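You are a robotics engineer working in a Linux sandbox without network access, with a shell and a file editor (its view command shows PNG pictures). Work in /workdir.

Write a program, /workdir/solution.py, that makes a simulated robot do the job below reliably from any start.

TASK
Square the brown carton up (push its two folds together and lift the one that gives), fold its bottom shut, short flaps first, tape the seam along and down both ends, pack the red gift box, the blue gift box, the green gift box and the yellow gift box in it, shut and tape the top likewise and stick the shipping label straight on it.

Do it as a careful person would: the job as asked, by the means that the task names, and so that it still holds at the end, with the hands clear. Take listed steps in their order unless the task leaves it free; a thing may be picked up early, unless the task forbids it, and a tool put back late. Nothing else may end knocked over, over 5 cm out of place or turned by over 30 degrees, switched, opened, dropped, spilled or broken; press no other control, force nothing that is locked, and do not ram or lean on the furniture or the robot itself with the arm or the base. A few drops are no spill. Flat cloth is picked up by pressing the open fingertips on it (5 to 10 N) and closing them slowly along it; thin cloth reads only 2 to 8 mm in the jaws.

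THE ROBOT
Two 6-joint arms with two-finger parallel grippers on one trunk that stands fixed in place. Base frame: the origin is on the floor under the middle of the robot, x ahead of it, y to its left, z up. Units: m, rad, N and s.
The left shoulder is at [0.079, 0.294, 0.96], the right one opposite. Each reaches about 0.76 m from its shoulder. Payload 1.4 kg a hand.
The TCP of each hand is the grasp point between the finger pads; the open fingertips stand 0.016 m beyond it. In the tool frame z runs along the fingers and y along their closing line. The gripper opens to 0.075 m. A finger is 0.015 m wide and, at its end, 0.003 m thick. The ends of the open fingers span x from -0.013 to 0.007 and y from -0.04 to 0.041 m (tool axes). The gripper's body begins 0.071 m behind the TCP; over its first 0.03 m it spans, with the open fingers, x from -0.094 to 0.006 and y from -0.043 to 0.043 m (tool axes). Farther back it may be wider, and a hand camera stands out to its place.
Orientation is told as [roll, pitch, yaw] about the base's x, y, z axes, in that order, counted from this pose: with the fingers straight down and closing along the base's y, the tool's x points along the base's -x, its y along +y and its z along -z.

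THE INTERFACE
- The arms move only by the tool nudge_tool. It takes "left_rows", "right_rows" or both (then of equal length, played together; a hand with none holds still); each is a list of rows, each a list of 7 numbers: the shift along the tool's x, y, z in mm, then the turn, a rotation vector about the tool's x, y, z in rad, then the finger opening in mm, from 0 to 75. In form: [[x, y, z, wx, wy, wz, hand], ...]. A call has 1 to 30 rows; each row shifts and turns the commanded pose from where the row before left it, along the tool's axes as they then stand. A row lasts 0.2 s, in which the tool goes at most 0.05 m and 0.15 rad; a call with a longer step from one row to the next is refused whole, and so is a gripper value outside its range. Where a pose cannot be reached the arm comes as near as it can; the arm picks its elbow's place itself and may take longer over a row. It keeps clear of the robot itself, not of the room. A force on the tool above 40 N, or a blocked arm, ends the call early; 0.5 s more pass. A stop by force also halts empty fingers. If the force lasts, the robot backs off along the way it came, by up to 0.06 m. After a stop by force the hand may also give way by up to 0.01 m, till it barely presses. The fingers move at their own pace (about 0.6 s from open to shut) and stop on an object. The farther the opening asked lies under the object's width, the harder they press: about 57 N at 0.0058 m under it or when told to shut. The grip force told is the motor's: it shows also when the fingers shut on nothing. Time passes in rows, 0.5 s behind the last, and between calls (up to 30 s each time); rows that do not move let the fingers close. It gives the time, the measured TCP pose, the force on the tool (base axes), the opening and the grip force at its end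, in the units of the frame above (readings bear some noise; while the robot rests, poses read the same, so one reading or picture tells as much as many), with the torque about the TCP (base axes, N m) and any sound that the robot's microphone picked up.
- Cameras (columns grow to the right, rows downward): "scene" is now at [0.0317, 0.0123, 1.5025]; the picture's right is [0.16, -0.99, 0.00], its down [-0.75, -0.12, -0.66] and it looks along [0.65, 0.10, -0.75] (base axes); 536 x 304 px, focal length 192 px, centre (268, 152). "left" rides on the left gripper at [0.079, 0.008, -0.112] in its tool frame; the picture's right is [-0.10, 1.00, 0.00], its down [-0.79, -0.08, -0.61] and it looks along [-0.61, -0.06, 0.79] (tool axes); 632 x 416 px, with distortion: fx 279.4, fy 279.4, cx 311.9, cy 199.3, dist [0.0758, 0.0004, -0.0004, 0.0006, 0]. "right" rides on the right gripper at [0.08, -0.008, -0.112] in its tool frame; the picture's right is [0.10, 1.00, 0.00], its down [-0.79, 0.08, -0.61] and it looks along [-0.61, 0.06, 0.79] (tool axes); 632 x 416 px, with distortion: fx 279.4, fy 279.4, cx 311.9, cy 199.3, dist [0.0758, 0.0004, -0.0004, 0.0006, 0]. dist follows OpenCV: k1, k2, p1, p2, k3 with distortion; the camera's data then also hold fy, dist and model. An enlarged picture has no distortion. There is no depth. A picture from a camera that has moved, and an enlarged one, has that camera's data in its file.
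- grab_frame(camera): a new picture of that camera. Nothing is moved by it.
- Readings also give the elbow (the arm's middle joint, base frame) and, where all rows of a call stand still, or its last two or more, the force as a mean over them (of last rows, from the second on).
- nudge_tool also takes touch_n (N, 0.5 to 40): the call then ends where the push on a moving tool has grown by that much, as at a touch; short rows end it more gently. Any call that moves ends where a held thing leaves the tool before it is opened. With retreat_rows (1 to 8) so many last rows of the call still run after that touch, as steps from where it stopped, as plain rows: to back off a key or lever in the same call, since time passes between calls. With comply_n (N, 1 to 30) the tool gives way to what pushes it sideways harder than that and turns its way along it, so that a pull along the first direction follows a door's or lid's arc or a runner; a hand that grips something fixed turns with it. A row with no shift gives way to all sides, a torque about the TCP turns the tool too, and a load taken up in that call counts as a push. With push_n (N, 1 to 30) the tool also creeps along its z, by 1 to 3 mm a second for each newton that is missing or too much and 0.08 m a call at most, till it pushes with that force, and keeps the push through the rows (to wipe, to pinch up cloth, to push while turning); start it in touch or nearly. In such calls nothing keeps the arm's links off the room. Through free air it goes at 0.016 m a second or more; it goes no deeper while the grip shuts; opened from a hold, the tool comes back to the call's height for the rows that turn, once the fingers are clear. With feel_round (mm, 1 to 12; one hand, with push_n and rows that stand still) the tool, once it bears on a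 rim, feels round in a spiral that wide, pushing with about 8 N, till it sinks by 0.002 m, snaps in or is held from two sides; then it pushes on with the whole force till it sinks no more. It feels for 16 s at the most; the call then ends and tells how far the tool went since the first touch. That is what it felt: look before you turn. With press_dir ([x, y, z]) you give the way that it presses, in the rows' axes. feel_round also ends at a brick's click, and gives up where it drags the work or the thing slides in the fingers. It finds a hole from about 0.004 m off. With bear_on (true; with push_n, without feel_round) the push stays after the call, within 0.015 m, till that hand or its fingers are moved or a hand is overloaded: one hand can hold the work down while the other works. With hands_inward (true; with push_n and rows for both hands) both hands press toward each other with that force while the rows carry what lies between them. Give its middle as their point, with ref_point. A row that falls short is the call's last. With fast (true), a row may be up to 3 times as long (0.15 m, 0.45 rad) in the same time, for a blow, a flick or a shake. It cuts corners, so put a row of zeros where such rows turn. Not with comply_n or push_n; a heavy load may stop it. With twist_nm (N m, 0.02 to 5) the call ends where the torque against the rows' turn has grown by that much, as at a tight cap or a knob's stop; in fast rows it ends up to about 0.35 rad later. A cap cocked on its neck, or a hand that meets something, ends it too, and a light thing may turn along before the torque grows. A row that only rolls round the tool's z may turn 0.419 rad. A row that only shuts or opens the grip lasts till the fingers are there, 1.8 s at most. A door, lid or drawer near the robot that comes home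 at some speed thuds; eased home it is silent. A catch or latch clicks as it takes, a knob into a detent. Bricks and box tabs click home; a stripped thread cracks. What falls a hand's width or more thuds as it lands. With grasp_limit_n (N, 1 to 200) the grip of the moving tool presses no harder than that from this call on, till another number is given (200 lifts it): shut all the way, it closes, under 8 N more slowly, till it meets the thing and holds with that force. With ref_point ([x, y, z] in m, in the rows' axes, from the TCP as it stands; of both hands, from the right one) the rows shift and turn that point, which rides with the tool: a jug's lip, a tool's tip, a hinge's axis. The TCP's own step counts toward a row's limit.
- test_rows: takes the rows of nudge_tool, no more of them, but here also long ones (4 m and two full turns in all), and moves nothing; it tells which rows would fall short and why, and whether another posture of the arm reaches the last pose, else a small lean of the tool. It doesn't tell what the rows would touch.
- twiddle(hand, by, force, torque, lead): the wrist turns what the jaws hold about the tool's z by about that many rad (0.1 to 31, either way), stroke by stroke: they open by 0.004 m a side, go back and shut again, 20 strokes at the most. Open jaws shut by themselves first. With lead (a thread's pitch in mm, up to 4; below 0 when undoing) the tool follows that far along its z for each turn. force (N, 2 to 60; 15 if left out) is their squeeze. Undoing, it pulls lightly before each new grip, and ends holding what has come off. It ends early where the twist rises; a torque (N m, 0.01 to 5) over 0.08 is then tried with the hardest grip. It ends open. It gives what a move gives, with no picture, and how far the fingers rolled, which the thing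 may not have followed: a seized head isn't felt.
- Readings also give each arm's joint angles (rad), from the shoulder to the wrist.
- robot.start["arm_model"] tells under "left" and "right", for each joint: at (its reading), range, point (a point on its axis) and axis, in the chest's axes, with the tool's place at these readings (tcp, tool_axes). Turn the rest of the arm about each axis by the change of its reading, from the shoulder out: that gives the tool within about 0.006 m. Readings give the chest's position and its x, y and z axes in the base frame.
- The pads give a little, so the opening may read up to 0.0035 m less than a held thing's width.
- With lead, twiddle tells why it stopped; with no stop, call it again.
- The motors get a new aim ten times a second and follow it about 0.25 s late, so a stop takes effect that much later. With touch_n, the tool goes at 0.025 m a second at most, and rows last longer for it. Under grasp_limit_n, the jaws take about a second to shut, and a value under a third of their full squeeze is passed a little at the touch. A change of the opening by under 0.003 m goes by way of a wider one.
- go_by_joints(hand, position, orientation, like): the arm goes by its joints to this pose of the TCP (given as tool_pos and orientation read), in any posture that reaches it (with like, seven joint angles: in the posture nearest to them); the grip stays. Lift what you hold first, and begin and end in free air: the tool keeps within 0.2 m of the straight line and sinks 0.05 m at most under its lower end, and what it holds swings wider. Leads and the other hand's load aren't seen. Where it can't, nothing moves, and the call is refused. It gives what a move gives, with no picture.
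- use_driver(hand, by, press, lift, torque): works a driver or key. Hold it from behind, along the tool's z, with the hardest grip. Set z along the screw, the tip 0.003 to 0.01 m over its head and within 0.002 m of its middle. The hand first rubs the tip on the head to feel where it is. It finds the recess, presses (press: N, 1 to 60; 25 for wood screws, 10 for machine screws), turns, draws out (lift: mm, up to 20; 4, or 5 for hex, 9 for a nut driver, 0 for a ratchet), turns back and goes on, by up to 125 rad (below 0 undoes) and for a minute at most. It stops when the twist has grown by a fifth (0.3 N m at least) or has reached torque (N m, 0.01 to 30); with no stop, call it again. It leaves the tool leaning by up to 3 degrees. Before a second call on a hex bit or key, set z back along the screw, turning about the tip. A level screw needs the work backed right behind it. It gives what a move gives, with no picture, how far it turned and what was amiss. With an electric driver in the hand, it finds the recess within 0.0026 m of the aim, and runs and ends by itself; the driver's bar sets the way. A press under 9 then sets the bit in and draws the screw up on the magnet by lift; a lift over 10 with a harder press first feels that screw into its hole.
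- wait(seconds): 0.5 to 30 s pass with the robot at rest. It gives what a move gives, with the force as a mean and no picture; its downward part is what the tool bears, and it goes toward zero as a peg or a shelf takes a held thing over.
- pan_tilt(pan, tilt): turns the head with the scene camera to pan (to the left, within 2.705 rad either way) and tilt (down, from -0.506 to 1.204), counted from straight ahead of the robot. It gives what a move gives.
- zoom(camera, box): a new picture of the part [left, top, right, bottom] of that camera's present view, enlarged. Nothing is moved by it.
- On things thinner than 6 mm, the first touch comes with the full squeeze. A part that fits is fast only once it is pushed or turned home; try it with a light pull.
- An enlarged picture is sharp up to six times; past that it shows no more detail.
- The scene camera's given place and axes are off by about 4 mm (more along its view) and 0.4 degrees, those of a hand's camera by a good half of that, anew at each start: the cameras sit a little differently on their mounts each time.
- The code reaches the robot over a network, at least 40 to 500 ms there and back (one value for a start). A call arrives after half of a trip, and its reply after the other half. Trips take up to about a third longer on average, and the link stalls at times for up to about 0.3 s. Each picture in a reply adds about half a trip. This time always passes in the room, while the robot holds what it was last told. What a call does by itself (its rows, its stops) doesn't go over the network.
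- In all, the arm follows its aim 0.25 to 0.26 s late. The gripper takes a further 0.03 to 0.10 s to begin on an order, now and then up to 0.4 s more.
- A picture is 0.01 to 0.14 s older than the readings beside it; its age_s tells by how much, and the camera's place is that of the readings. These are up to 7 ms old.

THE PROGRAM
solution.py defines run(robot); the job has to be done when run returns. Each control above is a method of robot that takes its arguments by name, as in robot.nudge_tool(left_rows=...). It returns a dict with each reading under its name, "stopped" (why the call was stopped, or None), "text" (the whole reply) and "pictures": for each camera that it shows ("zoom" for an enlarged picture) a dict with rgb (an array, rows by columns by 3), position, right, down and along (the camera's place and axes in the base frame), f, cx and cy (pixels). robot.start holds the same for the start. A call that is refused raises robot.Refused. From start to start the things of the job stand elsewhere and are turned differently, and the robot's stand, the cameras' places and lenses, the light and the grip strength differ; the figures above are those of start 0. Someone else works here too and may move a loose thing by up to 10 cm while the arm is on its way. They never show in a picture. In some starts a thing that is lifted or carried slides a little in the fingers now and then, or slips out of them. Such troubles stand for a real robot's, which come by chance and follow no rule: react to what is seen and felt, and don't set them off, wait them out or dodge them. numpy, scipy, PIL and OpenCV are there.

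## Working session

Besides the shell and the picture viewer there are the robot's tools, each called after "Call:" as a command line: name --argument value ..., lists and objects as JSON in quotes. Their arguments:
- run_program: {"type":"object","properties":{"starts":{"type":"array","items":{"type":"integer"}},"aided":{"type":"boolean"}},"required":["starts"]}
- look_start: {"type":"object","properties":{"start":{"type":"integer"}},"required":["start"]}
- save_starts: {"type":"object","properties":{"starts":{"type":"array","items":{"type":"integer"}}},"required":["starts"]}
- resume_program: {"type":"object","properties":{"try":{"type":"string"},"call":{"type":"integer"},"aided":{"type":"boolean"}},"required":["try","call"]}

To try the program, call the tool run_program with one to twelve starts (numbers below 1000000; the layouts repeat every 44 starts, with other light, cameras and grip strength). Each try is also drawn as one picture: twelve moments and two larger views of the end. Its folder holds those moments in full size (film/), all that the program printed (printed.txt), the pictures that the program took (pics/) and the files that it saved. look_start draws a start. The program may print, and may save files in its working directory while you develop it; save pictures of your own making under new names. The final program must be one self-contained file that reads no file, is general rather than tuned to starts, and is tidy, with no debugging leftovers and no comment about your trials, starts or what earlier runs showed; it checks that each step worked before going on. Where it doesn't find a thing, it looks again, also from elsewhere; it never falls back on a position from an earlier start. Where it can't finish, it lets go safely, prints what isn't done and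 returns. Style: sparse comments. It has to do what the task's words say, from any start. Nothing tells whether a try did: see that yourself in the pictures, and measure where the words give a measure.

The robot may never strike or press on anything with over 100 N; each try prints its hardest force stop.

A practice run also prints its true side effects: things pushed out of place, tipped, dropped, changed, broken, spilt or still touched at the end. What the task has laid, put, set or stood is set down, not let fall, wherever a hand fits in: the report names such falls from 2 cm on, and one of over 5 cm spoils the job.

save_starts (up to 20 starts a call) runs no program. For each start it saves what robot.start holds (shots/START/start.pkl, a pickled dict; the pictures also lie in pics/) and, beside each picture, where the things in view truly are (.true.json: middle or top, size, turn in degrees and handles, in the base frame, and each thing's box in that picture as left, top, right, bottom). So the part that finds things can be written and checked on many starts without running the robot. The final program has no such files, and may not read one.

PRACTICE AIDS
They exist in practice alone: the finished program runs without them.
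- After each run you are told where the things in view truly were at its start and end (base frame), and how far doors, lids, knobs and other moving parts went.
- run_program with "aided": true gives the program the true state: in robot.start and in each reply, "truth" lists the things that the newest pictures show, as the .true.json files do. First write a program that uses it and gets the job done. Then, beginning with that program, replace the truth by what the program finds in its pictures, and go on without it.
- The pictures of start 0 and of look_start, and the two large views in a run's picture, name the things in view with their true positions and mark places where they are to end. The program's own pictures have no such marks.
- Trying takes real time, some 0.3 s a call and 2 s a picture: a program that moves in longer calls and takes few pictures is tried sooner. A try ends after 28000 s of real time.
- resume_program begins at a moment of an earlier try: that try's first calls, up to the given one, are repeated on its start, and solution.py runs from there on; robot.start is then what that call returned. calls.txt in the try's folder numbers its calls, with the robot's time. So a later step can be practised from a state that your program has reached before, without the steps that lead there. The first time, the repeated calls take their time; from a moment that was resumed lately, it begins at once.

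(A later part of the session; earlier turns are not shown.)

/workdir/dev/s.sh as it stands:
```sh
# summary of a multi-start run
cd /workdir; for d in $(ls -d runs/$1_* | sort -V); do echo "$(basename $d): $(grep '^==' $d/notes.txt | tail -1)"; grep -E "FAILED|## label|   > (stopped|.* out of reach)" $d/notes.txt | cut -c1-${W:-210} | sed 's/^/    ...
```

```bash
cd /workdir && ls && wc -l src/*.py && bash dev/s.sh 059 | head -100
```

```text
dev
m.png
m2.png
pics
runs
shots
solution.py
src
src_bak_047
src_bak_055
start0
  216 src/p1_geometry.py
  241 src/p2_motion.py
  207 src/p3_vision.py
  223 src/p4_eyes.py
  113 src/p5_job.py
  180 src/p6_gifts.py
  307 src/p7_fold.py
  239 src/p8_tape.py
   76 src/p8z_label.py
   67 src/p9_job.py
 1869 total
059_start20: == end @591 1275s
059_start21: == 20 lay the label on @545 1178s
        > stopped in row 4 (left hand): the held thing left the tool; the commanded pose is now the measured one
     FAILED lay the label on Trouble('the right hand cannot reach its work') lay_label:1781 bring_label:1769 take_label:1752 move:384
     FAILED lay the label on Trouble('the right hand cannot reach its work') lay_label:1781 bring_label:1769 take_label:1752 move:384
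     FAILED lay the label on Trouble('the right hand cannot reach its work') lay_label:1781 bring_label:1769 take_label:1752 move:384
059_start22: == 13 pack the green gift box @357 715s
        > right hand out of reach, approached as far as the arm can: row 8 (row 8: the arm would meet the robot's body; short by 0.005 m and 0.087 rad)
        > right hand out of reach, approached as far as the arm can: row 3 (row 3: the arm would meet the robot's body; short by 0.009 m and 0.14 rad)
        > stopped in row 8 (left hand): the held thing left the tool; the commanded pose is now the measured one
     FAILED pack the green gift box Trouble('the green gift box does not go into the carton') <lambda>:1819 pack:1180
     FAILED pack the green gift box Trouble('the green gift box does not go into the carton') <lambda>:1819 pack:1180
     FAILED pack the green gift box Trouble('the green gift box does not go into the carton') <lambda>:1819 pack:1180
059_start23: == end @656 1436s
        > stopped in row 4 (left hand): the held thing left the tool; the commanded pose is now the measured one
     FAILED tape the top Trouble("the roller has slipped over the carton's edge") tape_seam:1713 tape_far_end:1661 press_tail:1648
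059_start24: == end @629 1277s
        > stopped in row 4 (left hand): the held thing left the tool; the commanded pose is now the measured one
       ## label (3 28 1) yaw 0 0 [0.835, 0.835]
059_start25: == end @537 1316s
059_start26: == end @610 1245s
     FAILED tape the top Trouble("the roller has slipped over the carton's edge") tape_seam:1713 tape_far_end:1661 press_tail:1648
059_start27: == 7 tape the bottom @215 468s
        > stopped in row 1 (right hand): the held thing left the tool; the commanded pose is now the measured one
     FAILED tape the bottom Trouble('the tape gun is not to be seen') tape_seam:1708 take_gun:1514 find_gun:940 ff:1987 find:932
     FAILED tape the bottom Trouble('the tape gun is not to be seen') tape_seam:1708 take_gun:1514 find_gun:940 ff:1987 find:932
     FAILED tape the bottom Trouble('the tape gun is not to be seen') tape_seam:1708 take_gun:1514 find_gun:940 ff:1987 find:932
059_start28: == end @565 1212s
        > stopped in row 4 (left hand): the held thing left the tool; the commanded pose is now the measured one
059_start29: == 2 square the carton @99 198s
        > stopped in row 17 (right hand): the force on the tool passed its limit at 40 N (the readings are from after the stop); the commanded pose is now the measured one
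     FAILED square the carton Trouble('a move was stopped (stopped in row 17 (right hand): the force on the tool passed its limit at 40 N (the readings are from after the stop); the commanded pose is now the measure
     FAILED square the carton Trouble('the flat carton does not slide to the work place') square:1274 bring_flat:1211
     FAILED square the carton Trouble('the flat carton does not slide to the work place') square:1274 bring_flat:1211
059_start30: == 0 find the things @0 0s
     FAILED find the things Trouble("the right hand's camera does not agree with the head's") survey:975
     FAILED find the things Trouble("the left hand's camera does not agree with the head's") survey:975
     FAILED find the things Trouble("the left hand's camera does not agree with the head's") survey:975
059_start55: == 7 tape the bottom @238 468s
        > stopped in row 4 (left hand): the held thing left the tool; the commanded pose is now the measured one
     FAILED tape the bottom Trouble('the right hand cannot reach its work') tape_seam:1711 swing:429 move:384
        > stopped in row 8 (right hand): the held thing left the tool; the commanded pose is now the measured one
     FAILED tape the bottom Trouble('the right hand cannot reach its work') tape_seam:1711 swing:429 move:384
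     FAILED tape the bottom Trouble('the right hand cannot reach its work') tape_seam:1711 swing:429 move:384
```

Call:
save_starts --starts '[20,21,22,23,24,25,26,27,28,29,30,55]'

```text
shots/20: start.pkl, pics/000_scene.true.json, pics/000_right.true.json, pics/000_left.true.json
shots/21: start.pkl, pics/000_scene.true.json, pics/000_right.true.json, pics/000_left.true.json
shots/22: start.pkl, pics/000_scene.true.json, pics/000_right.true.json, pics/000_left.true.json
shots/23: start.pkl, pics/000_scene.true.json, pics/000_right.true.json, pics/000_left.true.json
shots/24: start.pkl, pics/000_scene.true.json, pics/000_right.true.json, pics/000_left.true.json
shots/25: start.pkl, pics/000_scene.true.json, pics/000_right.true.json, pics/000_left.true.json
shots/26: start.pkl, pics/000_scene.true.json, pics/000_right.true.json, pics/000_left.true.json
shots/27: start.pkl, pics/000_scene.true.json, pics/000_right.true.json, pics/000_left.true.json
shots/28: start.pkl, pics/000_scene.true.json, pics/000_right.true.json, pics/000_left.true.json
shots/29: start.pkl, pics/000_scene.true.json, pics/000_right.true.json, pics/000_left.true.json
shots/30: start.pkl, pics/000_scene.true.json, pics/000_right.true.json, pics/000_left.true.json
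shots/55: start.pkl, pics/000_scene.true.json, pics/000_right.true.json, pics/000_left.true.json
```

```bash
cd /workdir && cat src/p1_geometry.py
```

```text
"""Erects a carton, tapes its bottom, packs four gift boxes, tapes its top and labels it."""
import itertools
import re

import cv2
import numpy as np
from scipy.ndimage import map_coordinates, median_filter
from scipy.optimize import least_squares
from scipy.spatial.transform import Rotation

TABLE, TABLE_WIDTH = 0.74, 1.3
X, Y, Z = np.eye(3)
DOWN = np.diag([-1.0, 1.0, -1.0])
SIDE = {"left": 1.0, "right": -1.0}
rad, deg, norm = np.radians, np.degrees, np.linalg.norm


class Trouble(Exception):
    pass


# ---------------------------------------------------------------- geometry

def vec(*v):
    return np.array(v, float)


def unit(v):
    return np.asarray(v, float) / norm(v)


def sin(degrees):
    return np.sin(rad(degrees))


def cos(degrees):
    return np.cos(rad(degrees))


def wrap(degrees, period=360):
    return (degrees + period / 2) % period - period / 2


def turn(vector):
    return cv2.Rodrigues(np.array(vector, float))[0]


def turn_of(R):
    return Rotation.from_matrix(R).as_rotvec()


def rot(axis, degrees):
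    return turn(unit(axis) * rad(degrees))


def axes(z, x):
    z = unit(z)
    x = unit(x - z * (z @ x))
    return np.column_stack([x, np.cross(z, x), z])


def pose(p=(0, 0, 0), R=np.eye(3)):
    T = np.eye(4)
    T[:3, :3], T[:3, 3] = R, p
    return T


def small(x):
    return pose(x[:3], turn(x[3:6]))


def level(x, y, z, yaw):
    return pose([x, y, z], rot(Z, yaw))


def yaw_of(T):
    return deg(np.arctan2(T[1, 0], T[0, 0]))


def inv(T):
    return pose(-T[:3, :3].T @ T[:3, 3], T[:3, :3].T)


def apply(T, points):
    return np.asarray(points, float) @ T[:3, :3].T + T[:3, 3]


def shifted(T, d):
    return pose(T[:3, 3] + d, T[:3, :3])


def raised(T, height):
    return shifted(T, max(0.0, height - T[2, 3]) * Z)


def slid(T, x):
    """T moved on the table by x[0], x[1] and turned about its own origin by x[2] degrees."""
    return pose(T[:3, 3] + [x[0], x[1], 0], rot(Z, x[2]) @ T[:3, :3])


def apart(A, B):
    return norm(A[:3, 3] - B[:3, 3]), deg(norm(turn_of(A[:3, :3].T @ B[:3, :3])))


def within(A, B, distance, degrees):
    return bool(np.all(np.less(apart(A, B), (distance, degrees))))


def blend(A, B, s):
    return pose(A[:3, 3] + s * (B[:3, 3] - A[:3, 3]), A[:3, :3] @ turn(turn_of(A[:3, :3].T @ B[:3, :3]) * s))


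def block(low, high):
    return np.array(list(itertools.product(*zip(low, high))), float)


def grid(xs, ys, z=0.0, count=15):
    return np.array([[x, y, z] for x in np.linspace(*xs, count) for y in np.linspace(*ys, count)])


def drum(x, y, radius, low, high):
    return np.array([[x + radius * cos(a), y + radius * sin(a), z] for a in range(0, 360, 15) for z in (low, high)])


def both(f):
    return {side: f(side) for side in SIDE}


# ---------------------------------------------------------------- kinematics

LIMITS = np.array([[-2.583, 3.019], [-1.535, 2.059], [0.45, 3.054], [-1.535, 1.535], [0.035, 3.106], [-2.059, 2.059]])
SHOULDER = both(lambda side: vec(0.06, 0.3 * SIDE[side], 0.96))
FINGERTIP = vec(-0.003, 0, 0.016)


def tip(p, R):
    """The TCP pose that puts the fingertips at p."""
    return pose(p, R) @ pose(-FINGERTIP)


def resting(p, R, jaw=0):
    """The TCP pose with the fingertips over p and their lowest corner at its height."""
    return shifted(tip(p, R), abs(R[2, :2]) @ [0.01, 0.003 + jaw / 2000] * Z)


def joints_for(side, T):
    s = SIDE[side]
    wrist = apply(T, [-0.044, 0, -0.1663]) - SHOULDER[side]
    yaw = np.arctan2(wrist[1], wrist[0])
    M = turn(-yaw * Z) @ T[:3, :3] @ DOWN
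    pitch, roll, spin = np.arctan2(M[0, 2], M[2, 2]), -np.arcsin(np.clip(M[1, 2], -1, 1)), np.arctan2(M[1, 0], M[1, 1])
    r = np.hypot(wrist[0], wrist[1]) - 0.02 + 0.074 * np.sin(pitch)
    h = wrist[2] + 0.074 * np.cos(pitch)
    d, a, b = np.hypot(r, h), 0.264, 0.2522
    bend = np.arccos(np.clip((d * d - a * a - b * b) / (2 * a * b), -1, 1))
    shoulder = np.arctan2(r, h) - np.arctan2(b * np.sin(bend), a + b * np.cos(bend))
    elbow = bend + 0.2402
    return vec(-s * yaw, shoulder, elbow, pitch + np.pi - shoulder - elbow, np.pi / 2 + s * roll, s * spin)


def links(side, q):
    """Frames of the upper arm, the forearm, the wrist and the TCP."""
    s = SIDE[side]
    upper = pose(SHOULDER[side], turn(-s * q[0] * Z)) @ pose([0.02, 0, 0], turn(q[1] * Y))
    fore = upper @ pose([0, 0, 0.264], turn((q[2] - np.pi / 2) * Y))
    wrist = fore @ pose([0.245, 0, 0.06], turn((q[3] - np.pi / 2) * Y))
    hand = wrist @ pose([0, 0, -0.074], turn(s * (q[4] - np.pi / 2) * X) @ turn(s * q[5] * Z) @ DOWN)
    return upper, fore, wrist, hand @ pose([0.044, 0, 0.1663])


def fk(side, q):
    return links(side, q)[-1]


def jacobian(side, q):
    T = fk(side, q)
    changes = [(fk(side, q + d) - T) / 1e-5 for d in np.eye(6) * 1e-5]
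    return np.array([np.r_[D[:3, 3], (D[:3, :3] @ T[:3, :3].T)[[2, 0, 1], [1, 2, 0]]] for D in changes]).T


def balls(T, *runs):
    """Rows of (x, y, z, radius) along straight runs, each given by its two ends and a count."""
    rows = np.concatenate([np.linspace(a, b, n) for a, b, n in runs]) / 1000
    return np.column_stack([apply(T, rows[:, :3]), rows[:, 3]])


def hand_balls(side, T, jaw):
    runs = [((-44, 0, -110, 34), (-44, 0, -200, 36), 4), ((-5, 0, -150, 9), (70, 8 * SIDE[side], -125, 9), 6),
            ((88, 8 * SIDE[side], -122, 16),) * 2 + (1,), ((-12, 0, -86, 20), (-76, 0, -86, 20), 3)]
    for s in (-1, 1):
        y = s * jaw / 2
        runs += [((2, y + 2 * s, 11, 5), (-6, y + 13 * s, -62, 14), 6), ((-9, y + 2 * s, 11, 5), (-62, y + 9 * s, -62, 12), 7),
                 ((-12, 27 * s, -86, 20), (-76, 27 * s, -86, 20), 3)]
    return balls(T, *runs)


def arm_balls(side, T, jaw):
    upper, fore, wrist, _ = links(side, joints_for(side, T))
    return np.concatenate([hand_balls(side, T, jaw), balls(wrist, ((0, 0, 0, 42), (44, 0, -74, 46), 3)),
                           balls(fore, ((10, 0, 50, 46), (245, 0, 60, 36), 8)), balls(upper, ((0, 0, 0, 48), (0, 0, 264, 48), 7))])


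def gap(a, b):
    return np.min(norm(a[:, None, :3] - b[:, :3], axis=-1) - a[:, 3:] - b[:, 3])


def room(spheres, blocks):
    """The least distance from spheres or points to blocks."""
    least = 1.0
    for corners in blocks:
        edges = corners[[4, 2, 1]] - corners[0]
        size = norm(edges, axis=1)
        d = abs((spheres[:, :3] - corners.mean(0)) @ (edges.T / size)) - size / 2
        least = min(least, np.min(norm(np.maximum(d, 0), axis=1) + np.minimum(d.max(1), 0) - spheres[:, 3:].sum(1)))
    return least
```

```bash
cd /workdir && cat src/p2_motion.py
```

```text
# ---------------------------------------------------------------- motion

STIFFNESS = vec(80, 80, 80, 10, 10, 10)
FRICTION = vec(6.5, 7, 7, 24, 19, 15) / 1000
PLAY = 0.002
TRUNK = [block((-0.2, -0.41, 0), (0.15, 0.41, 0.89)), block((-0.1, -0.06, 0), (0.07, 0.06, 0.96))]
RIGHT_SHOULDER = block((0, -0.36, 0.89), (0.12, -0.24, 1))


class Arm:
    """Turns wanted poses and pushes into commands for soft joints with friction, play and false zeros."""

    def __init__(self, side, reading):
        self.side = side
        self.base, self.offset = np.eye(4), np.zeros(6)
        self.q, self.slack = np.zeros(6), np.zeros(6)
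        self.jaw = 75.0
        self.bear()
        self.take(reading)
        self.relax()
        self.command = self.told

    def bear(self, weight=0.0, weight_at=FINGERTIP, push_at=FINGERTIP):
        self.weight, self.weight_at, self.push_at = weight, weight_at, push_at

    def take(self, reading):
        R = Rotation.from_euler("xyz", reading[self.side + "_orientation"]).as_matrix() @ DOWN
        self.told = pose(reading[self.side + "_tool_pos"], R)
        q = joints_for(self.side, self.told)
        self.q, self.slack = q, np.clip(self.slack + self.q - q, -PLAY, PLAY)
        self.angles = [float(a) for a in reading[self.side + "_joint angles"]]
        self.width = reading[self.side + "_width"] * 1000

    @property
    def at(self):
        return self.base @ fk(self.side, self.q + self.slack + self.offset)

    @property
    def end(self):
        return apply(self.at, self.push_at)

    @property
    def miss(self):
        return self.end - apply(self.goal, self.push_at)

    def joints(self, T):
        return joints_for(self.side, inv(self.base) @ T) - self.offset

    def margin(self, *poses):
        """What the joints have to spare (rad). Beyond the stretched arm's reach it falls with the distance."""
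        q = np.array([self.joints(T) for T in poses])
        spare = np.minimum(q - LIMITS[:, 0], LIMITS[:, 1] - q)
        for k in np.flatnonzero(q[:, 2] < LIMITS[2, 0]):
            spare[k, 2] = -3 * apart(self.base @ fk(self.side, np.clip(q[k], *LIMITS.T) + self.offset), poses[k])[0]
        camera_off_trunk = room(np.array([apply(T, [0.09, 0, -0.122]) for T in poses]), TRUNK) - 0.033
        return min(spare.min(), 6 * camera_off_trunk)

    def eased(self, T, spare=0.1):
        """The pose itself, or the least pitched one with the same fingertip place that the arm can take."""
        across = turn(-SIDE[self.side] * self.joints(T)[0] * Z) @ Y
        best, most = T, -np.inf
        for angle in sorted(range(-70, 41, 2), key=abs):
            other = tip(apply(T, FINGERTIP), rot(across, angle) @ T[:3, :3])
            if (margin := self.margin(other)) > spare:
                return other
            if margin > most + 0.005:
                best, most = other, margin
        return best

    def relax(self):
        self.lead, self.push = np.zeros(6), np.zeros(3)
        self.command, self.goal = self.aim(self.q, self.push), self.at

    def give(self, q, push):
        R = fk(self.side, q)[:3, :3]
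        lift = self.weight * Z
        wrench = np.r_[push + lift, np.cross(R @ self.push_at, push) + np.cross(R @ self.weight_at, lift)]
        return jacobian(self.side, q).T @ wrench / STIFFNESS if wrench.any() else np.zeros(6)

    def aim(self, q, push):
        """The command for these joint angles. The friction of shoulder and elbow grows with what they bear."""
        upper, *frames = links(self.side, q)
        reach = np.array([(T - upper)[:3, 3] for T in frames]) @ np.cross(upper[:3, 1], Z)
        give = self.give(q, push)
        borne = vec(0, reach @ [0.15, 0.19, 0.07] - give[1], 0.07 - give[2], 0, 0, 0)
        return fk(self.side, np.clip(q + give + self.lead * (FRICTION + 0.19 * abs(borne)), LIMITS[:, 0] + 0.01, LIMITS[:, 1] - 0.01))

    def row(self, T, push, relax=False):
        q = self.joints(T)
        step = q - self.joints(self.goal)
        self.lead = np.zeros(6) if relax else np.clip(self.lead + np.clip(step / 0.003, -0.7, 0.7), -1, 1)
        d = inv(self.command) @ self.aim(q, push)
        d = blend(np.eye(4), d, 1 / max(1.0, norm(d[:3, 3]) / 0.049, norm(turn_of(d[:3, :3])) / 0.148))
        self.command, self.goal, self.push = self.command @ d, T, push
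        return [*(d[:3, 3] * 1000).tolist(), *turn_of(d[:3, :3]).tolist(), self.jaw]

    def command_before(self, rows):
        T = self.command
        for row in reversed(rows):
            T = T @ inv(pose(np.divide(row[:3], 1000), turn(np.array(row[3:6]))))
        return T


def as_paths(left, right):
    return {s: [p] if isinstance(p, np.ndarray) else list(p) for s, p in zip(SIDE, (left, right)) if p is not None}


class Body:
    def __init__(self, robot):
        self.robot = robot
        self.arms = both(lambda s: Arm(s, robot.start))
        self.left, self.right = self.arms.values()
        self.heard, self.wall, self.strained = "", 0.48, False

    def read(self, reply):
        self.heard += " ".join(line for line in reply["text"].split("\n") if line.startswith("heard"))
        for arm in self.arms.values():
            arm.take(reply)

    def send(self, rows, **options):
        """Plays rows and tells whether they ran to their end."""
        count = len(next(iter(rows.values())))
        size = int(np.ceil(count / np.ceil(count / 30)))
        for k in range(0, count, size):
            try:
                reply = self.robot.nudge_tool(**{s + "_rows": r[k:k + size] for s, r in rows.items()}, **options)
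            except self.robot.Refused as refusal:
                reply = {**self.robot.wait(seconds=0.5), "stopped": str(refusal)}
            self.read(reply)
            if reply["stopped"] or "out of reach" in reply["text"]:
                self.strained = "blocked" in reply["text"] and all(self.arms[s].push.any() for s in rows)
                measured, short = "is now the measured" in reply["text"], re.search(r"out of reach.*?row (\d+)", reply["text"])
                for s, arm in self.arms.items():
                    guess = arm.told if measured or s not in rows else arm.command_before(rows[s][k + (int(short[1]) if short else 0):])
                    if s in rows:
                        arm.relax()
                    if s in rows or measured:
                        self.command_anew(arm, guess)
                if reply["stopped"] and not self.strained and "left the tool" not in reply["text"]:
                    raise Trouble(f"a move was stopped ({reply['stopped']})")
                return False
        return True

    def command_anew(self, arm, guess):
        """Rows count from the last command, which a call that is cut short leaves uncertain."""
        orientation = Rotation.from_matrix(arm.command[:3, :3] @ DOWN).as_euler("xyz")
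        try:
            self.read(self.robot.go_by_joints(hand=arm.side, position=arm.command[:3, 3].tolist(), orientation=orientation.tolist(), like=arm.angles))
        except self.robot.Refused:
            arm.command = guess

    def move(self, left=None, right=None, speed=0.1, spin=30, jaw=None, push=None, rest=0, exact=False, resume=True, **options):
        """Runs one or both hands through their poses, each pushing (N, base axes) as given for them."""
        paths = as_paths(left, right)
        steps = {s: [self.arms[s].goal] for s in paths}
        pushes = {s: [self.arms[s].push] for s in paths}
        for k in range(max(map(len, paths.values()))):
            legs = {s: (steps[s][-1], p[min(k, len(p) - 1)]) for s, p in paths.items()}
            wanted = {s: np.atleast_2d((push or {}).get(s, np.zeros(3)))[:k + 1][-1] for s in paths}
            seconds = max(max(*np.divide(apart(*legs[s]), (speed, spin)), norm(wanted[s] - pushes[s][-1]) / 18) for s in paths)
            n = max(1, int(np.ceil(seconds / 0.2 - 1e-6)))
            for s in paths:
                steps[s] += [blend(*legs[s], (i + 1) / n) for i in range(n)]
                pushes[s] += list(np.linspace(pushes[s][-1], wanted[s], n + 1)[1:])
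        for s in paths:
            if self.arms[s].margin(*steps[s]) < min(0, self.arms[s].margin(steps[s][0])) - 0.05:
                raise Trouble(f"the {s} hand cannot reach its work")
        rows = {}
        for s in paths:
            arm = self.arms[s]
            if jaw is not None:
                arm.jaw = float(jaw[s] if isinstance(jaw, dict) else jaw)
            rows[s] = [arm.row(T, f) for T, f in zip(steps[s][1:], pushes[s][1:])]
            rows[s] += [arm.row(arm.goal, arm.push) for _ in range(rest + 2 * exact)]
            if exact:
                rows[s].append(arm.row(arm.goal, arm.push, relax=True))
        if not self.send(rows, **options) and resume:
            k = np.argmin(sum(np.array([apart(T, self.arms[s].goal) for T in steps[s]]) @ [1, 0.002] for s in paths))
            self.move(**{s: steps[s][k:] for s in paths}, speed=speed, spin=spin, rest=rest, exact=exact, resume=False,
                      push={s: np.multiply(pushes[s][k:], 0.75 if self.strained else 1) for s in paths}, **options)

    def rub(self, press, left=None, right=None, drag=0.6, tolerance=0.004, **options):
        """Moves hands that press down on something, making up at each pose for what friction has held them back."""
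        paths = as_paths(left, right)
        count = len(next(iter(paths.values())))
        lead = {s: (self.arms[s].at - p[0])[2, 3] * Z for s, p in paths.items()}
        pull = {}
        for k in range(count + 2):
            goals = {s: p[min(k, count - 1)] for s, p in paths.items()}
            for s in paths if k < count else ():
                way = (goals[s] - self.arms[s].at)[:3, 3] * [1, 1, 0]
                pull[s] = drag * way / max(norm(way), 0.008)
            self.move(**{s: shifted(goals[s], lead[s]) for s in paths}, push={s: press * (pull[s] - Z) for s in paths}, **options)
            misses = {s: self.arms[s].end - apply(goals[s], self.arms[s].push_at) for s in paths}
            lead = {s: np.r_[np.clip(lead[s][:2] - 0.8 * misses[s][:2], -0.04, 0.04), max(misses[s][2], 0)] for s in paths}
            if k >= count - 1 and max(norm(miss[:2]) for miss in misses.values()) < tolerance:
                return

    def swing(self, left=None, right=None, speed=0.2, **options):
        """Free travel: the TCP goes straight from pose to pose while the wrist joints turn evenly."""
        paths = as_paths(left, right)
        steps = {s: [self.arms[s].goal] for s in paths}
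        for k in range(max(map(len, paths.values()))):
            legs = {s: (steps[s][-1], p[min(k, len(p) - 1)]) for s, p in paths.items()}
            ends = {s: [joints_for(s, T) for T in legs[s]] for s in paths}
            n = 1 + int(max(max(norm(ends[s][1] - ends[s][0]) / 0.13, apart(*legs[s])[0] / speed / 0.18) for s in paths))
            for s, t in itertools.product(paths, np.linspace(0, 1, n + 1)[1:]):
                by_joints = fk(s, ends[s][0] + t * (ends[s][1] - ends[s][0]))
                straight = pose(blend(*legs[s], t)[:3, 3], by_joints[:3, :3])
                spare = min(0.06, self.arms[s].margin(*legs[s]))
                steps[s].append(legs[s][1] if t == 1 else self.arms[s].eased(self.off_wall(s, straight), spare))
        return self.move(**{s: p[1:] for s, p in steps.items()}, speed=speed, spin=41, **options)

    def off_wall(self, side, T):
        return shifted(T, min(0, self.wall - 0.012 - max(hand_balls(side, T, 75) @ [0, 1, 0, 1])) * Y)

    def hop(self, height, left=None, right=None, **options):
        """Free travel by way of a height."""
        ways = {s: [self.arms[s].eased(raised(T, height)) for T in (self.arms[s].goal, p[0])] + p for s, p in as_paths(left, right).items()}
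        return self.swing(**ways, **options)

    def settle(self, *sides, tolerance=0.002):
        for _ in range(2):
            rows = {}
            for s in sides:
                arm = self.arms[s]
                if norm(arm.miss) > tolerance:
                    arm.lead = np.clip((arm.joints(arm.goal) - arm.q) / 0.003, -1, 1)
                    rows[s] = [arm.row(arm.goal, arm.push, relax=k == 3) for k in range(4)]
            if rows:
                self.send(rows)

    def grip(self, side, jaw, **options):
        self.arms[side].jaw = float(jaw)
        self.send({side: [[0.0] * 6 + [float(jaw)]] * 3}, **options)
        return self.arms[side].width

    def open_slowly(self, side, jaws):
        self.arms[side].jaw = float(jaws[-1])
        self.send({side: [[0.0] * 6 + [float(jaw)] for jaw in jaws]})
```

```bash
cd /workdir && cat src/p5_job.py src/p6_gifts.py
```

```text
# ---------------------------------------------------------------- the bench

PARK = both(lambda s: pose([0.33, 0.36 * SIDE[s], 1.17], rot(Y, -60) @ DOWN))


class Bench(Body):
    """The robot with what it knows of the things on the table."""

    def __init__(self, robot):
        super().__init__(robot)
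        self.eyes = Eyes(robot, self)
        self.flat = self.box = self.gun = self.home = self.label = self.place = self.picked_at = None
        self.gun_out = self.label_out = False
        self.gifts, self.leaflet = {}, []
        self.upper, self.lower, self.opening = OPEN, OPEN, 0

    def carton(self):
        return [apply(self.flat, FLAT_BLOCK)] if self.box is None else list(apply(self.box, carton_parts(self.upper, self.lower)))

    def fittings(self):
        return [*apply(self.gun, GUN_BLOCKS), apply(self.label, FEEDER), *self.leaflet]

    def things(self, but=None):
        return self.fittings() + [apply(T, GIFT_BLOCK) for colour, T in self.gifts.items() if colour != but]

    def park(self, *sides):
        away = {s: PARK[s] for s in sides or [s for s, arm in self.arms.items() if not arm.push.any()] if apart(self.arms[s].goal, PARK[s])[0] > 0.03}
        if away:
            self.hop(TABLE + (0.15 if self.box is None else 0.3), **away)

    def find(self, name, finder, colour, z, size, last=None):
        """Looks where a thing was, then at each patch of its colour, then again with the head turned."""
        found = None if last is None else finder(self.eyes.zoom(last[:3, 3], size))
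        for pan in (0, 0.45, -0.45):
            if found is None:
                self.park()
                self.eyes.face(pan)
                spots = [p for p in (blob.mean(0) for blob in self.eyes.scene.blobs(colour, z)) if near_robot(p)]
                found = next((T for p in spots[:6] if (T := finder(self.eyes.zoom(p, size))) is not None), None)
                if pan:
                    self.eyes.face()
        if found is None:
            raise Trouble(f"the {name} is not to be seen")
        return found

    def find_flat(self):
        self.flat = self.find("carton", flat_in, "card", TABLE, 0.23, self.flat)
        return self.flat

    def find_gun(self):
        self.gun = self.find("tape gun", gun_in, "red", GUN_HEIGHT, 0.21, self.gun)

    def find_label(self):
        self.label = self.find("label", label_in, "paper", LABEL_HEIGHT, 0.1, self.label)

    def find_gift(self, colour):
        finder = lambda view: gift_in(view, colour, where=lambda T: room(T[None, :3, 3], apply(self.gun, GUN_BLOCKS)) > 0.01)
        self.gifts[colour] = self.find(colour + " gift box", finder, "whole " + colour, TABLE + 0.016, 0.07, self.gifts.get(colour))
        return self.gifts[colour]

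    def find_tube(self):
        self.park()
        self.flat, self.opening = self.find("carton", lambda view: tube_in(view, self.flat), "card", TABLE + 0.06, 0.27, shifted(self.flat, 0.06 * Z))
        self.box = self.flat @ lying(self.opening) if self.opening > 12 else None

    def find_box(self, *other_ways, hands_free=True):
        finder = lambda view: carton_in(view, [self.box, *other_ways], self.upper, self.lower)
        found = finder(self.eyes.zoom(self.carton(), 0.03)) or finder(self.eyes.zoom(self.carton(), 0.13))
        if found is None and hands_free:
            found = self.find("carton", finder, "card", self.box[2, 3], 0.27)
        if found is not None:
            self.box, self.upper = found[0], np.where(self.upper < 60, found[1], self.upper)
        return found is not None

    def confirm_box(self):
        """A last look, with the hands already near."""
        found = carton_in(self.eyes.zoom(self.carton(), 0.1), [self.box], self.upper, self.lower)
        if found is not None and not within(found[0], self.box, 0.016, 8):
            raise Trouble("the carton is no longer where it was")

    def survey(self):
        self.find_flat()
        self.flat = self.eyes.calibrate_head(self.eyes.zoom(apply(self.flat, FLAT)), self.flat)
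        for arm, other in ((self.left, self.right), (self.right, self.left)):
            if not any(self.calibrate(arm, other) for _ in range(3)):
                raise Trouble(f"the {arm.side} hand's camera does not agree with the head's")
        self.find_gun()
        self.home = self.gun
        self.find_label()
        for colour in COLOURS:
            self.find_gift(colour)
        self.leaflet = leaflet_in(self.eyes.scene, self.things() + self.carton())
        self.front, self.wall = table_edges_in(self.eyes.scene, np.array([T[:3, 3] for T in self.gifts.values()]))
        self.choose_place()

    def calibrate(self, arm, other):
        flat, views = self.flat, []
        for T in viewpoints(arm, flat[:3, 3], arm_balls(other.side, other.at, 75)):
            self.swing(**{arm.side: T}, rest=2)
            views.append(self.eyes.look(arm.side))
        self.park(arm.side)
        return apart(flat, self.find_flat())[0] < 0.004 and self.eyes.calibrate_arm(arm, views, flat)

    def choose_place(self):
        area = np.concatenate([grid((-0.122, 0.122), (-0.185, 0.185), 0.03), grid((-0.03, 0.06), (-0.27, -0.185), 0.03)])

        def cost(T):
            free = min(room(apply(T, area), self.fittings()) - 0.025, room(apply(T, area), self.leaflet) - 0.05)
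            return 1.5 * abs(T[0, 3] - 0.42) + abs(T[1, 3] + 0.07) + 10 * max(0, -free)

        self.place = min((level(x, y, TABLE, 0) for x in np.arange(0.37, 0.44, 0.01) for y in np.arange(-0.09, 0.1, 0.01)), key=cost)


# ---------------------------------------------------------------- gift boxes

def hold_of(pitch, along=0.0, roll=0.0, flip=0):
    return pose(R=rot(Z, flip)) @ tip([along, 0, 0.003], rot(X, roll) @ rot(Y, pitch) @ DOWN)


# Pitch and place of the hold, and the berth along and across the carton, that leave room for the hand and its camera.
BERTHS = {"red": ((-20, -0.012), 0.063, 1), "blue": ((-20, -0.012), 0.063, -1),
          "green": ((5, 0.02), -0.032, 1), "yellow": ((5, 0.02), -0.032, -1)}
HOLDS = sorted(itertools.product(range(-40, 41, 10), (0, -0.018, 0.018), (0, -8, 8, -15, 15), (0, 180)),
               key=lambda h: abs(h[0] + 8) + 1500 * abs(h[1]) + 4 * abs(h[2]))
FINGER_ROOM = grid((-0.045, 0.045), (-0.06, 0.06), count=6)
CARRY = TABLE + 0.085


class Packer(Bench):
    def fits_hand(self, hand, colour, jaw=75):
        if self.left.margin(hand, shifted(hand, 0.05 * Z + 0.01 * unit(hand[:3, 3] - SHOULDER["left"]))) < 0.05:
            return False
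        spheres = arm_balls("left", hand, jaw)
        return (min(spheres[:, 2] - spheres[:, 3]) > TABLE + 0.002 and max(spheres[:, 1] + spheres[:, 3]) < self.wall
                and room(spheres, self.things(colour) + self.carton()[1:]) > 0.002)

    def packing_hold(self, colour, T):
        holds = ((*BERTHS[colour][0], roll, flip) for roll in (0, -6, 6) for flip in (0, 180))
        return next((hold for hold in holds if self.fits_hand(T @ hold_of(*hold), colour)), None)

    def ready(self, colour, T):
        return apply(T, GIFT_BLOCK)[:, 1].min() > self.place[1, 3] + 0.28 and self.packing_hold(colour, T) is not None

    def free_spots(self, colour):
        """Places at the left of the table where a gift box may wait, the outermost first."""
        xs = np.arange(max(0.28, self.front + 0.06), 0.55, 0.015)
        ys = np.arange(min(0.52, self.wall - 0.075), self.place[1, 3] + 0.31, -0.015)
        others = self.things(colour) + self.carton()
        fingers = [apply(T, FINGER_ROOM) for c, T in self.gifts.items() if c != colour]
        spots = sorted(itertools.product(xs, ys, (0, -30, -60, -90)), key=lambda s: -abs(s[0] - xs.mean()) - 0.7 * s[1] - s[2] / 2000)
        for x, y, yaw in spots:
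            T = level(x, y, TABLE + GIFT[2] / 2, yaw)
            if (room(apply(T, FINGER_ROOM), others) > 0.008 and all(room(f, [apply(T, GIFT_BLOCK)]) > 0.004 for f in fingers)
                    and all(self.ready(colour, slid(T, d)) for d in ((0.008, 0.008, 0), (0, -0.008, 0)))):
                yield T

    def shifting_hold(self, colour, T, spot=None):
        return next((hold for hold in HOLDS if self.fits_hand(T @ hold_of(*hold), colour)
                     and (spot is None or self.fits_hand(spot @ hold_of(*hold[:2]), colour))), None)

    def travel_height(self):
        return TABLE + 0.12 if self.box is None else np.max(self.carton(), (0, 1))[2] + 0.06

    def pick(self, colour, choose):
        """Takes a gift box up with the hold that choose gives for it. Gives that hold, or None."""
        T, arm = self.gifts[colour], self.left
        if (hold := choose(T)) is None:
            return None
        self.hop(self.travel_height(), left=arm.eased(shifted(T @ hold_of(*hold), 0.07 * Z), 0.03), jaw=75, rest=2, grasp_limit_n=200)
        seen = gift_in(self.eyes.look("left"), colour, where=lambda other: apart(other, T)[0] < 0.06)
        seen = self.find_gift(colour) if seen is None else seen
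        seen = self.gifts[colour] = level(*seen[:3, 3], yaw_of(T) + wrap(yaw_of(seen) - yaw_of(T), 180))
        hand = seen @ hold_of(*hold)
        if not within(seen, T, 0.018, 8) or apart(arm.goal, hand)[0] > 0.1:
            return None
        self.move(left=shifted(hand, 0.03 * Z), speed=0.08, exact=True)
        self.settle("left")
        self.move(left=hand, speed=0.04, exact=True)
        self.picked_at = hand
        self.grip("left", 0, grasp_limit_n=35)
        if not self.holds_gift():
            self.grip("left", 75, grasp_limit_n=200)
        self.move(left=arm.eased(raised(hand, CARRY), 0.03), speed=0.08)
        return hold if self.holds_gift() else None

    def holds_gift(self):
        return self.left.jaw < 48 < self.left.width < 62

    def put(self, hand):
        self.move(left=hand, speed=0.04)
        self.move(left=shifted(hand, -0.002 * Z), speed=0.02, push={"left": -2 * Z}, rest=2)
        self.move(left=raised(hand, self.left.at[2, 3]), exact=True)
        self.open_slowly("left", (50, 54, 58, 62, 68, 75))
        self.move(left=shifted(hand, 0.04 * Z), speed=0.06, grasp_limit_n=200)

    def shift(self, colour):
        """Sets a gift box on a free spot. Tells whether there was a way to try."""
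        for spot in itertools.islice(self.free_spots(colour), 0, 24, 4):
            if apart(spot, self.gifts[colour])[0] < 0.025 and self.ready(colour, self.gifts[colour]):
                break
            if self.shifting_hold(colour, self.gifts[colour], spot):
                hold = self.pick(colour, lambda T: self.shifting_hold(colour, T, spot))
                if hold:
                    hand = spot @ hold_of(*hold[:2])
                    self.hop(CARRY if self.box is None else self.travel_height(), left=raised(hand, CARRY), speed=0.12)
                    if self.holds_gift():
                        self.put(hand)
                        self.gifts[colour] = spot
                self.park()
                self.find_gift(colour)
                return True
        return False

    def pull(self, colour):
        """Draws a gift box nearer with the fingers hooked over its far edge. Tells whether there was a way to try."""
        T, others = self.gifts[colour], self.things(colour) + self.carton()
        x, y, _ = T[:3, 3] - SHOULDER["left"]
        if np.hypot(x, y) < 0.48 or self.shifting_hold(colour, T):
            return False
        heading = deg(np.arctan2(y, x))
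        twist = wrap(heading - yaw_of(T), 180)
        edge = max(apply(T, GIFT / 2 * [(1, 0, 1), (-1, 0, 1), (0, 1, 1), (0, -1, 1)]), key=lambda p: unit((p - T[:3, 3])[:2]) @ [cos(heading), sin(heading)])
        hooks = (pose(edge, rot(Z, heading) @ rot(Y, -lean)) @ tip([0.005 if spin else 0.01, 0, -0.016], rot(Z, spin) @ DOWN)
                 for lean in range(30, 71, 5) for spin in (0, -90, 90))
        hook = next((H for H in hooks if self.fits_hand(H, colour, 0) and self.left.margin(shifted(H, 0.012 * H[:3, 2])) > 0.03), None)
        for length, aside in itertools.product((0.14, 0.1, 0.07, 0.04), np.sign(twist) * vec(15, 0, 35, -20) if hook is not None else ()):
            way = [-s * length * vec(cos(heading + aside), sin(heading + aside), 0) for s in np.linspace(0.25, 1, 4)]
            if self.left.margin(shifted(hook, way[-1])) > 0.03 and all(
                    room(apply(T, FINGER_ROOM * [0.9, 0.5, 1]) + d, others) > 0.008 and self.fits_hand(shifted(hook, d), colour, 0) for d in way):
                self.hop(self.travel_height(), left=shifted(hook, 0.03 * Z), jaw=0, exact=True)
                self.move(left=hook, speed=0.03, exact=True)
                self.move(left=[shifted(hook, d) for d in way], speed=0.04)
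                self.gifts[colour] = shifted(T, way[-1])
                self.park()
                self.find_gift(colour)
                return True
        return False

    def clear_gifts(self):
        for _ in range(16):
            waiting = sorted((c for c in self.gifts if not self.ready(c, self.gifts[c])), key=lambda c: -self.gifts[c][1, 3])
            in_the_way = (c for c in sorted(self.gifts, key=lambda c: -self.gifts[c][1, 3]) if c not in waiting and any(
                apart(self.gifts[c], self.gifts[w])[0] < 0.14 or self.shifting_hold(w, self.gifts[w]) for w in waiting))
            if not (any(map(self.shift, waiting)) or any(map(self.pull, waiting)) or any(map(self.shift, in_the_way))):
                return

    def floor(self):
        return level(*self.box[:2, 3], TABLE + 2 * BOARD + GIFT[2] / 2, wrap(yaw_of(self.box) + 90, 180) - 90)

    def stow(self, colour, hold):
        """Sets the held gift box down in its berth. Tells whether it was held that far and stayed there."""
        _, along, wall = BERTHS[colour]
        hand = lambda share, up: self.floor() @ pose([along, share * wall * 0.04, up], rot(X, share * wall * 12)) @ hold_of(*hold[:2])
        over, between = (self.left.eased(hand(0, up), 0.05) for up in (0.19, 0.12))
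        self.left.bear(1.5)
        self.hop(self.travel_height(), left=over, speed=0.15, exact=True)
        self.confirm_box()
        if self.holds_gift():
            self.move(left=[between, hand(0.3, 0.08)], speed=0.06)
        for share in (1, 1.12, 1.24) if self.holds_gift() else ():
            self.move(left=hand(share, 0.048), speed=0.04, exact=True)
            self.move(left=hand(share, 0.008), speed=0.03, exact=True)
            if self.left.miss[2] < 0.009:
                break
        self.left.bear()
        if set_down := self.holds_gift():
            self.open_slowly("left", (50, 54, 58, 62))
            self.move(left=self.left.goal @ pose(-0.03 * Z), speed=0.04)
            self.move(left=[hand(0.3, 0.065), between], jaw=40)
            if self.holds_gift():
                raise Trouble(f"the {colour} gift box stays in the fingers")
        self.hop(self.travel_height(), left=over, jaw=75, grasp_limit_n=200)
        return set_down

    def seen_inside(self, colour):
        self.hop(self.travel_height(), left=self.left.eased(self.floor() @ tip([0, 0, 0.19], DOWN)), jaw=75, rest=2)
        view = self.eyes.look("left")
        inside = view.cover([apply(self.box, block((-0.105, -0.07, -0.02), (0.105, 0.07, 0.02)))])
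        return np.sum(view.tint("whole faint " + colour) & inside) > 300

    def pack(self, colour):
        for _ in range(6):
            self.park()
            self.find_box()
            if not self.packing_hold(colour, self.find_gift(colour)):
                self.clear_gifts()
            hold = self.pick(colour, lambda T: self.packing_hold(colour, T))
            if hold and (self.stow(colour, hold) or self.seen_inside(colour)):
                del self.gifts[colour]
                return
        raise Trouble(f"the {colour} gift box does not go into the carton")
```

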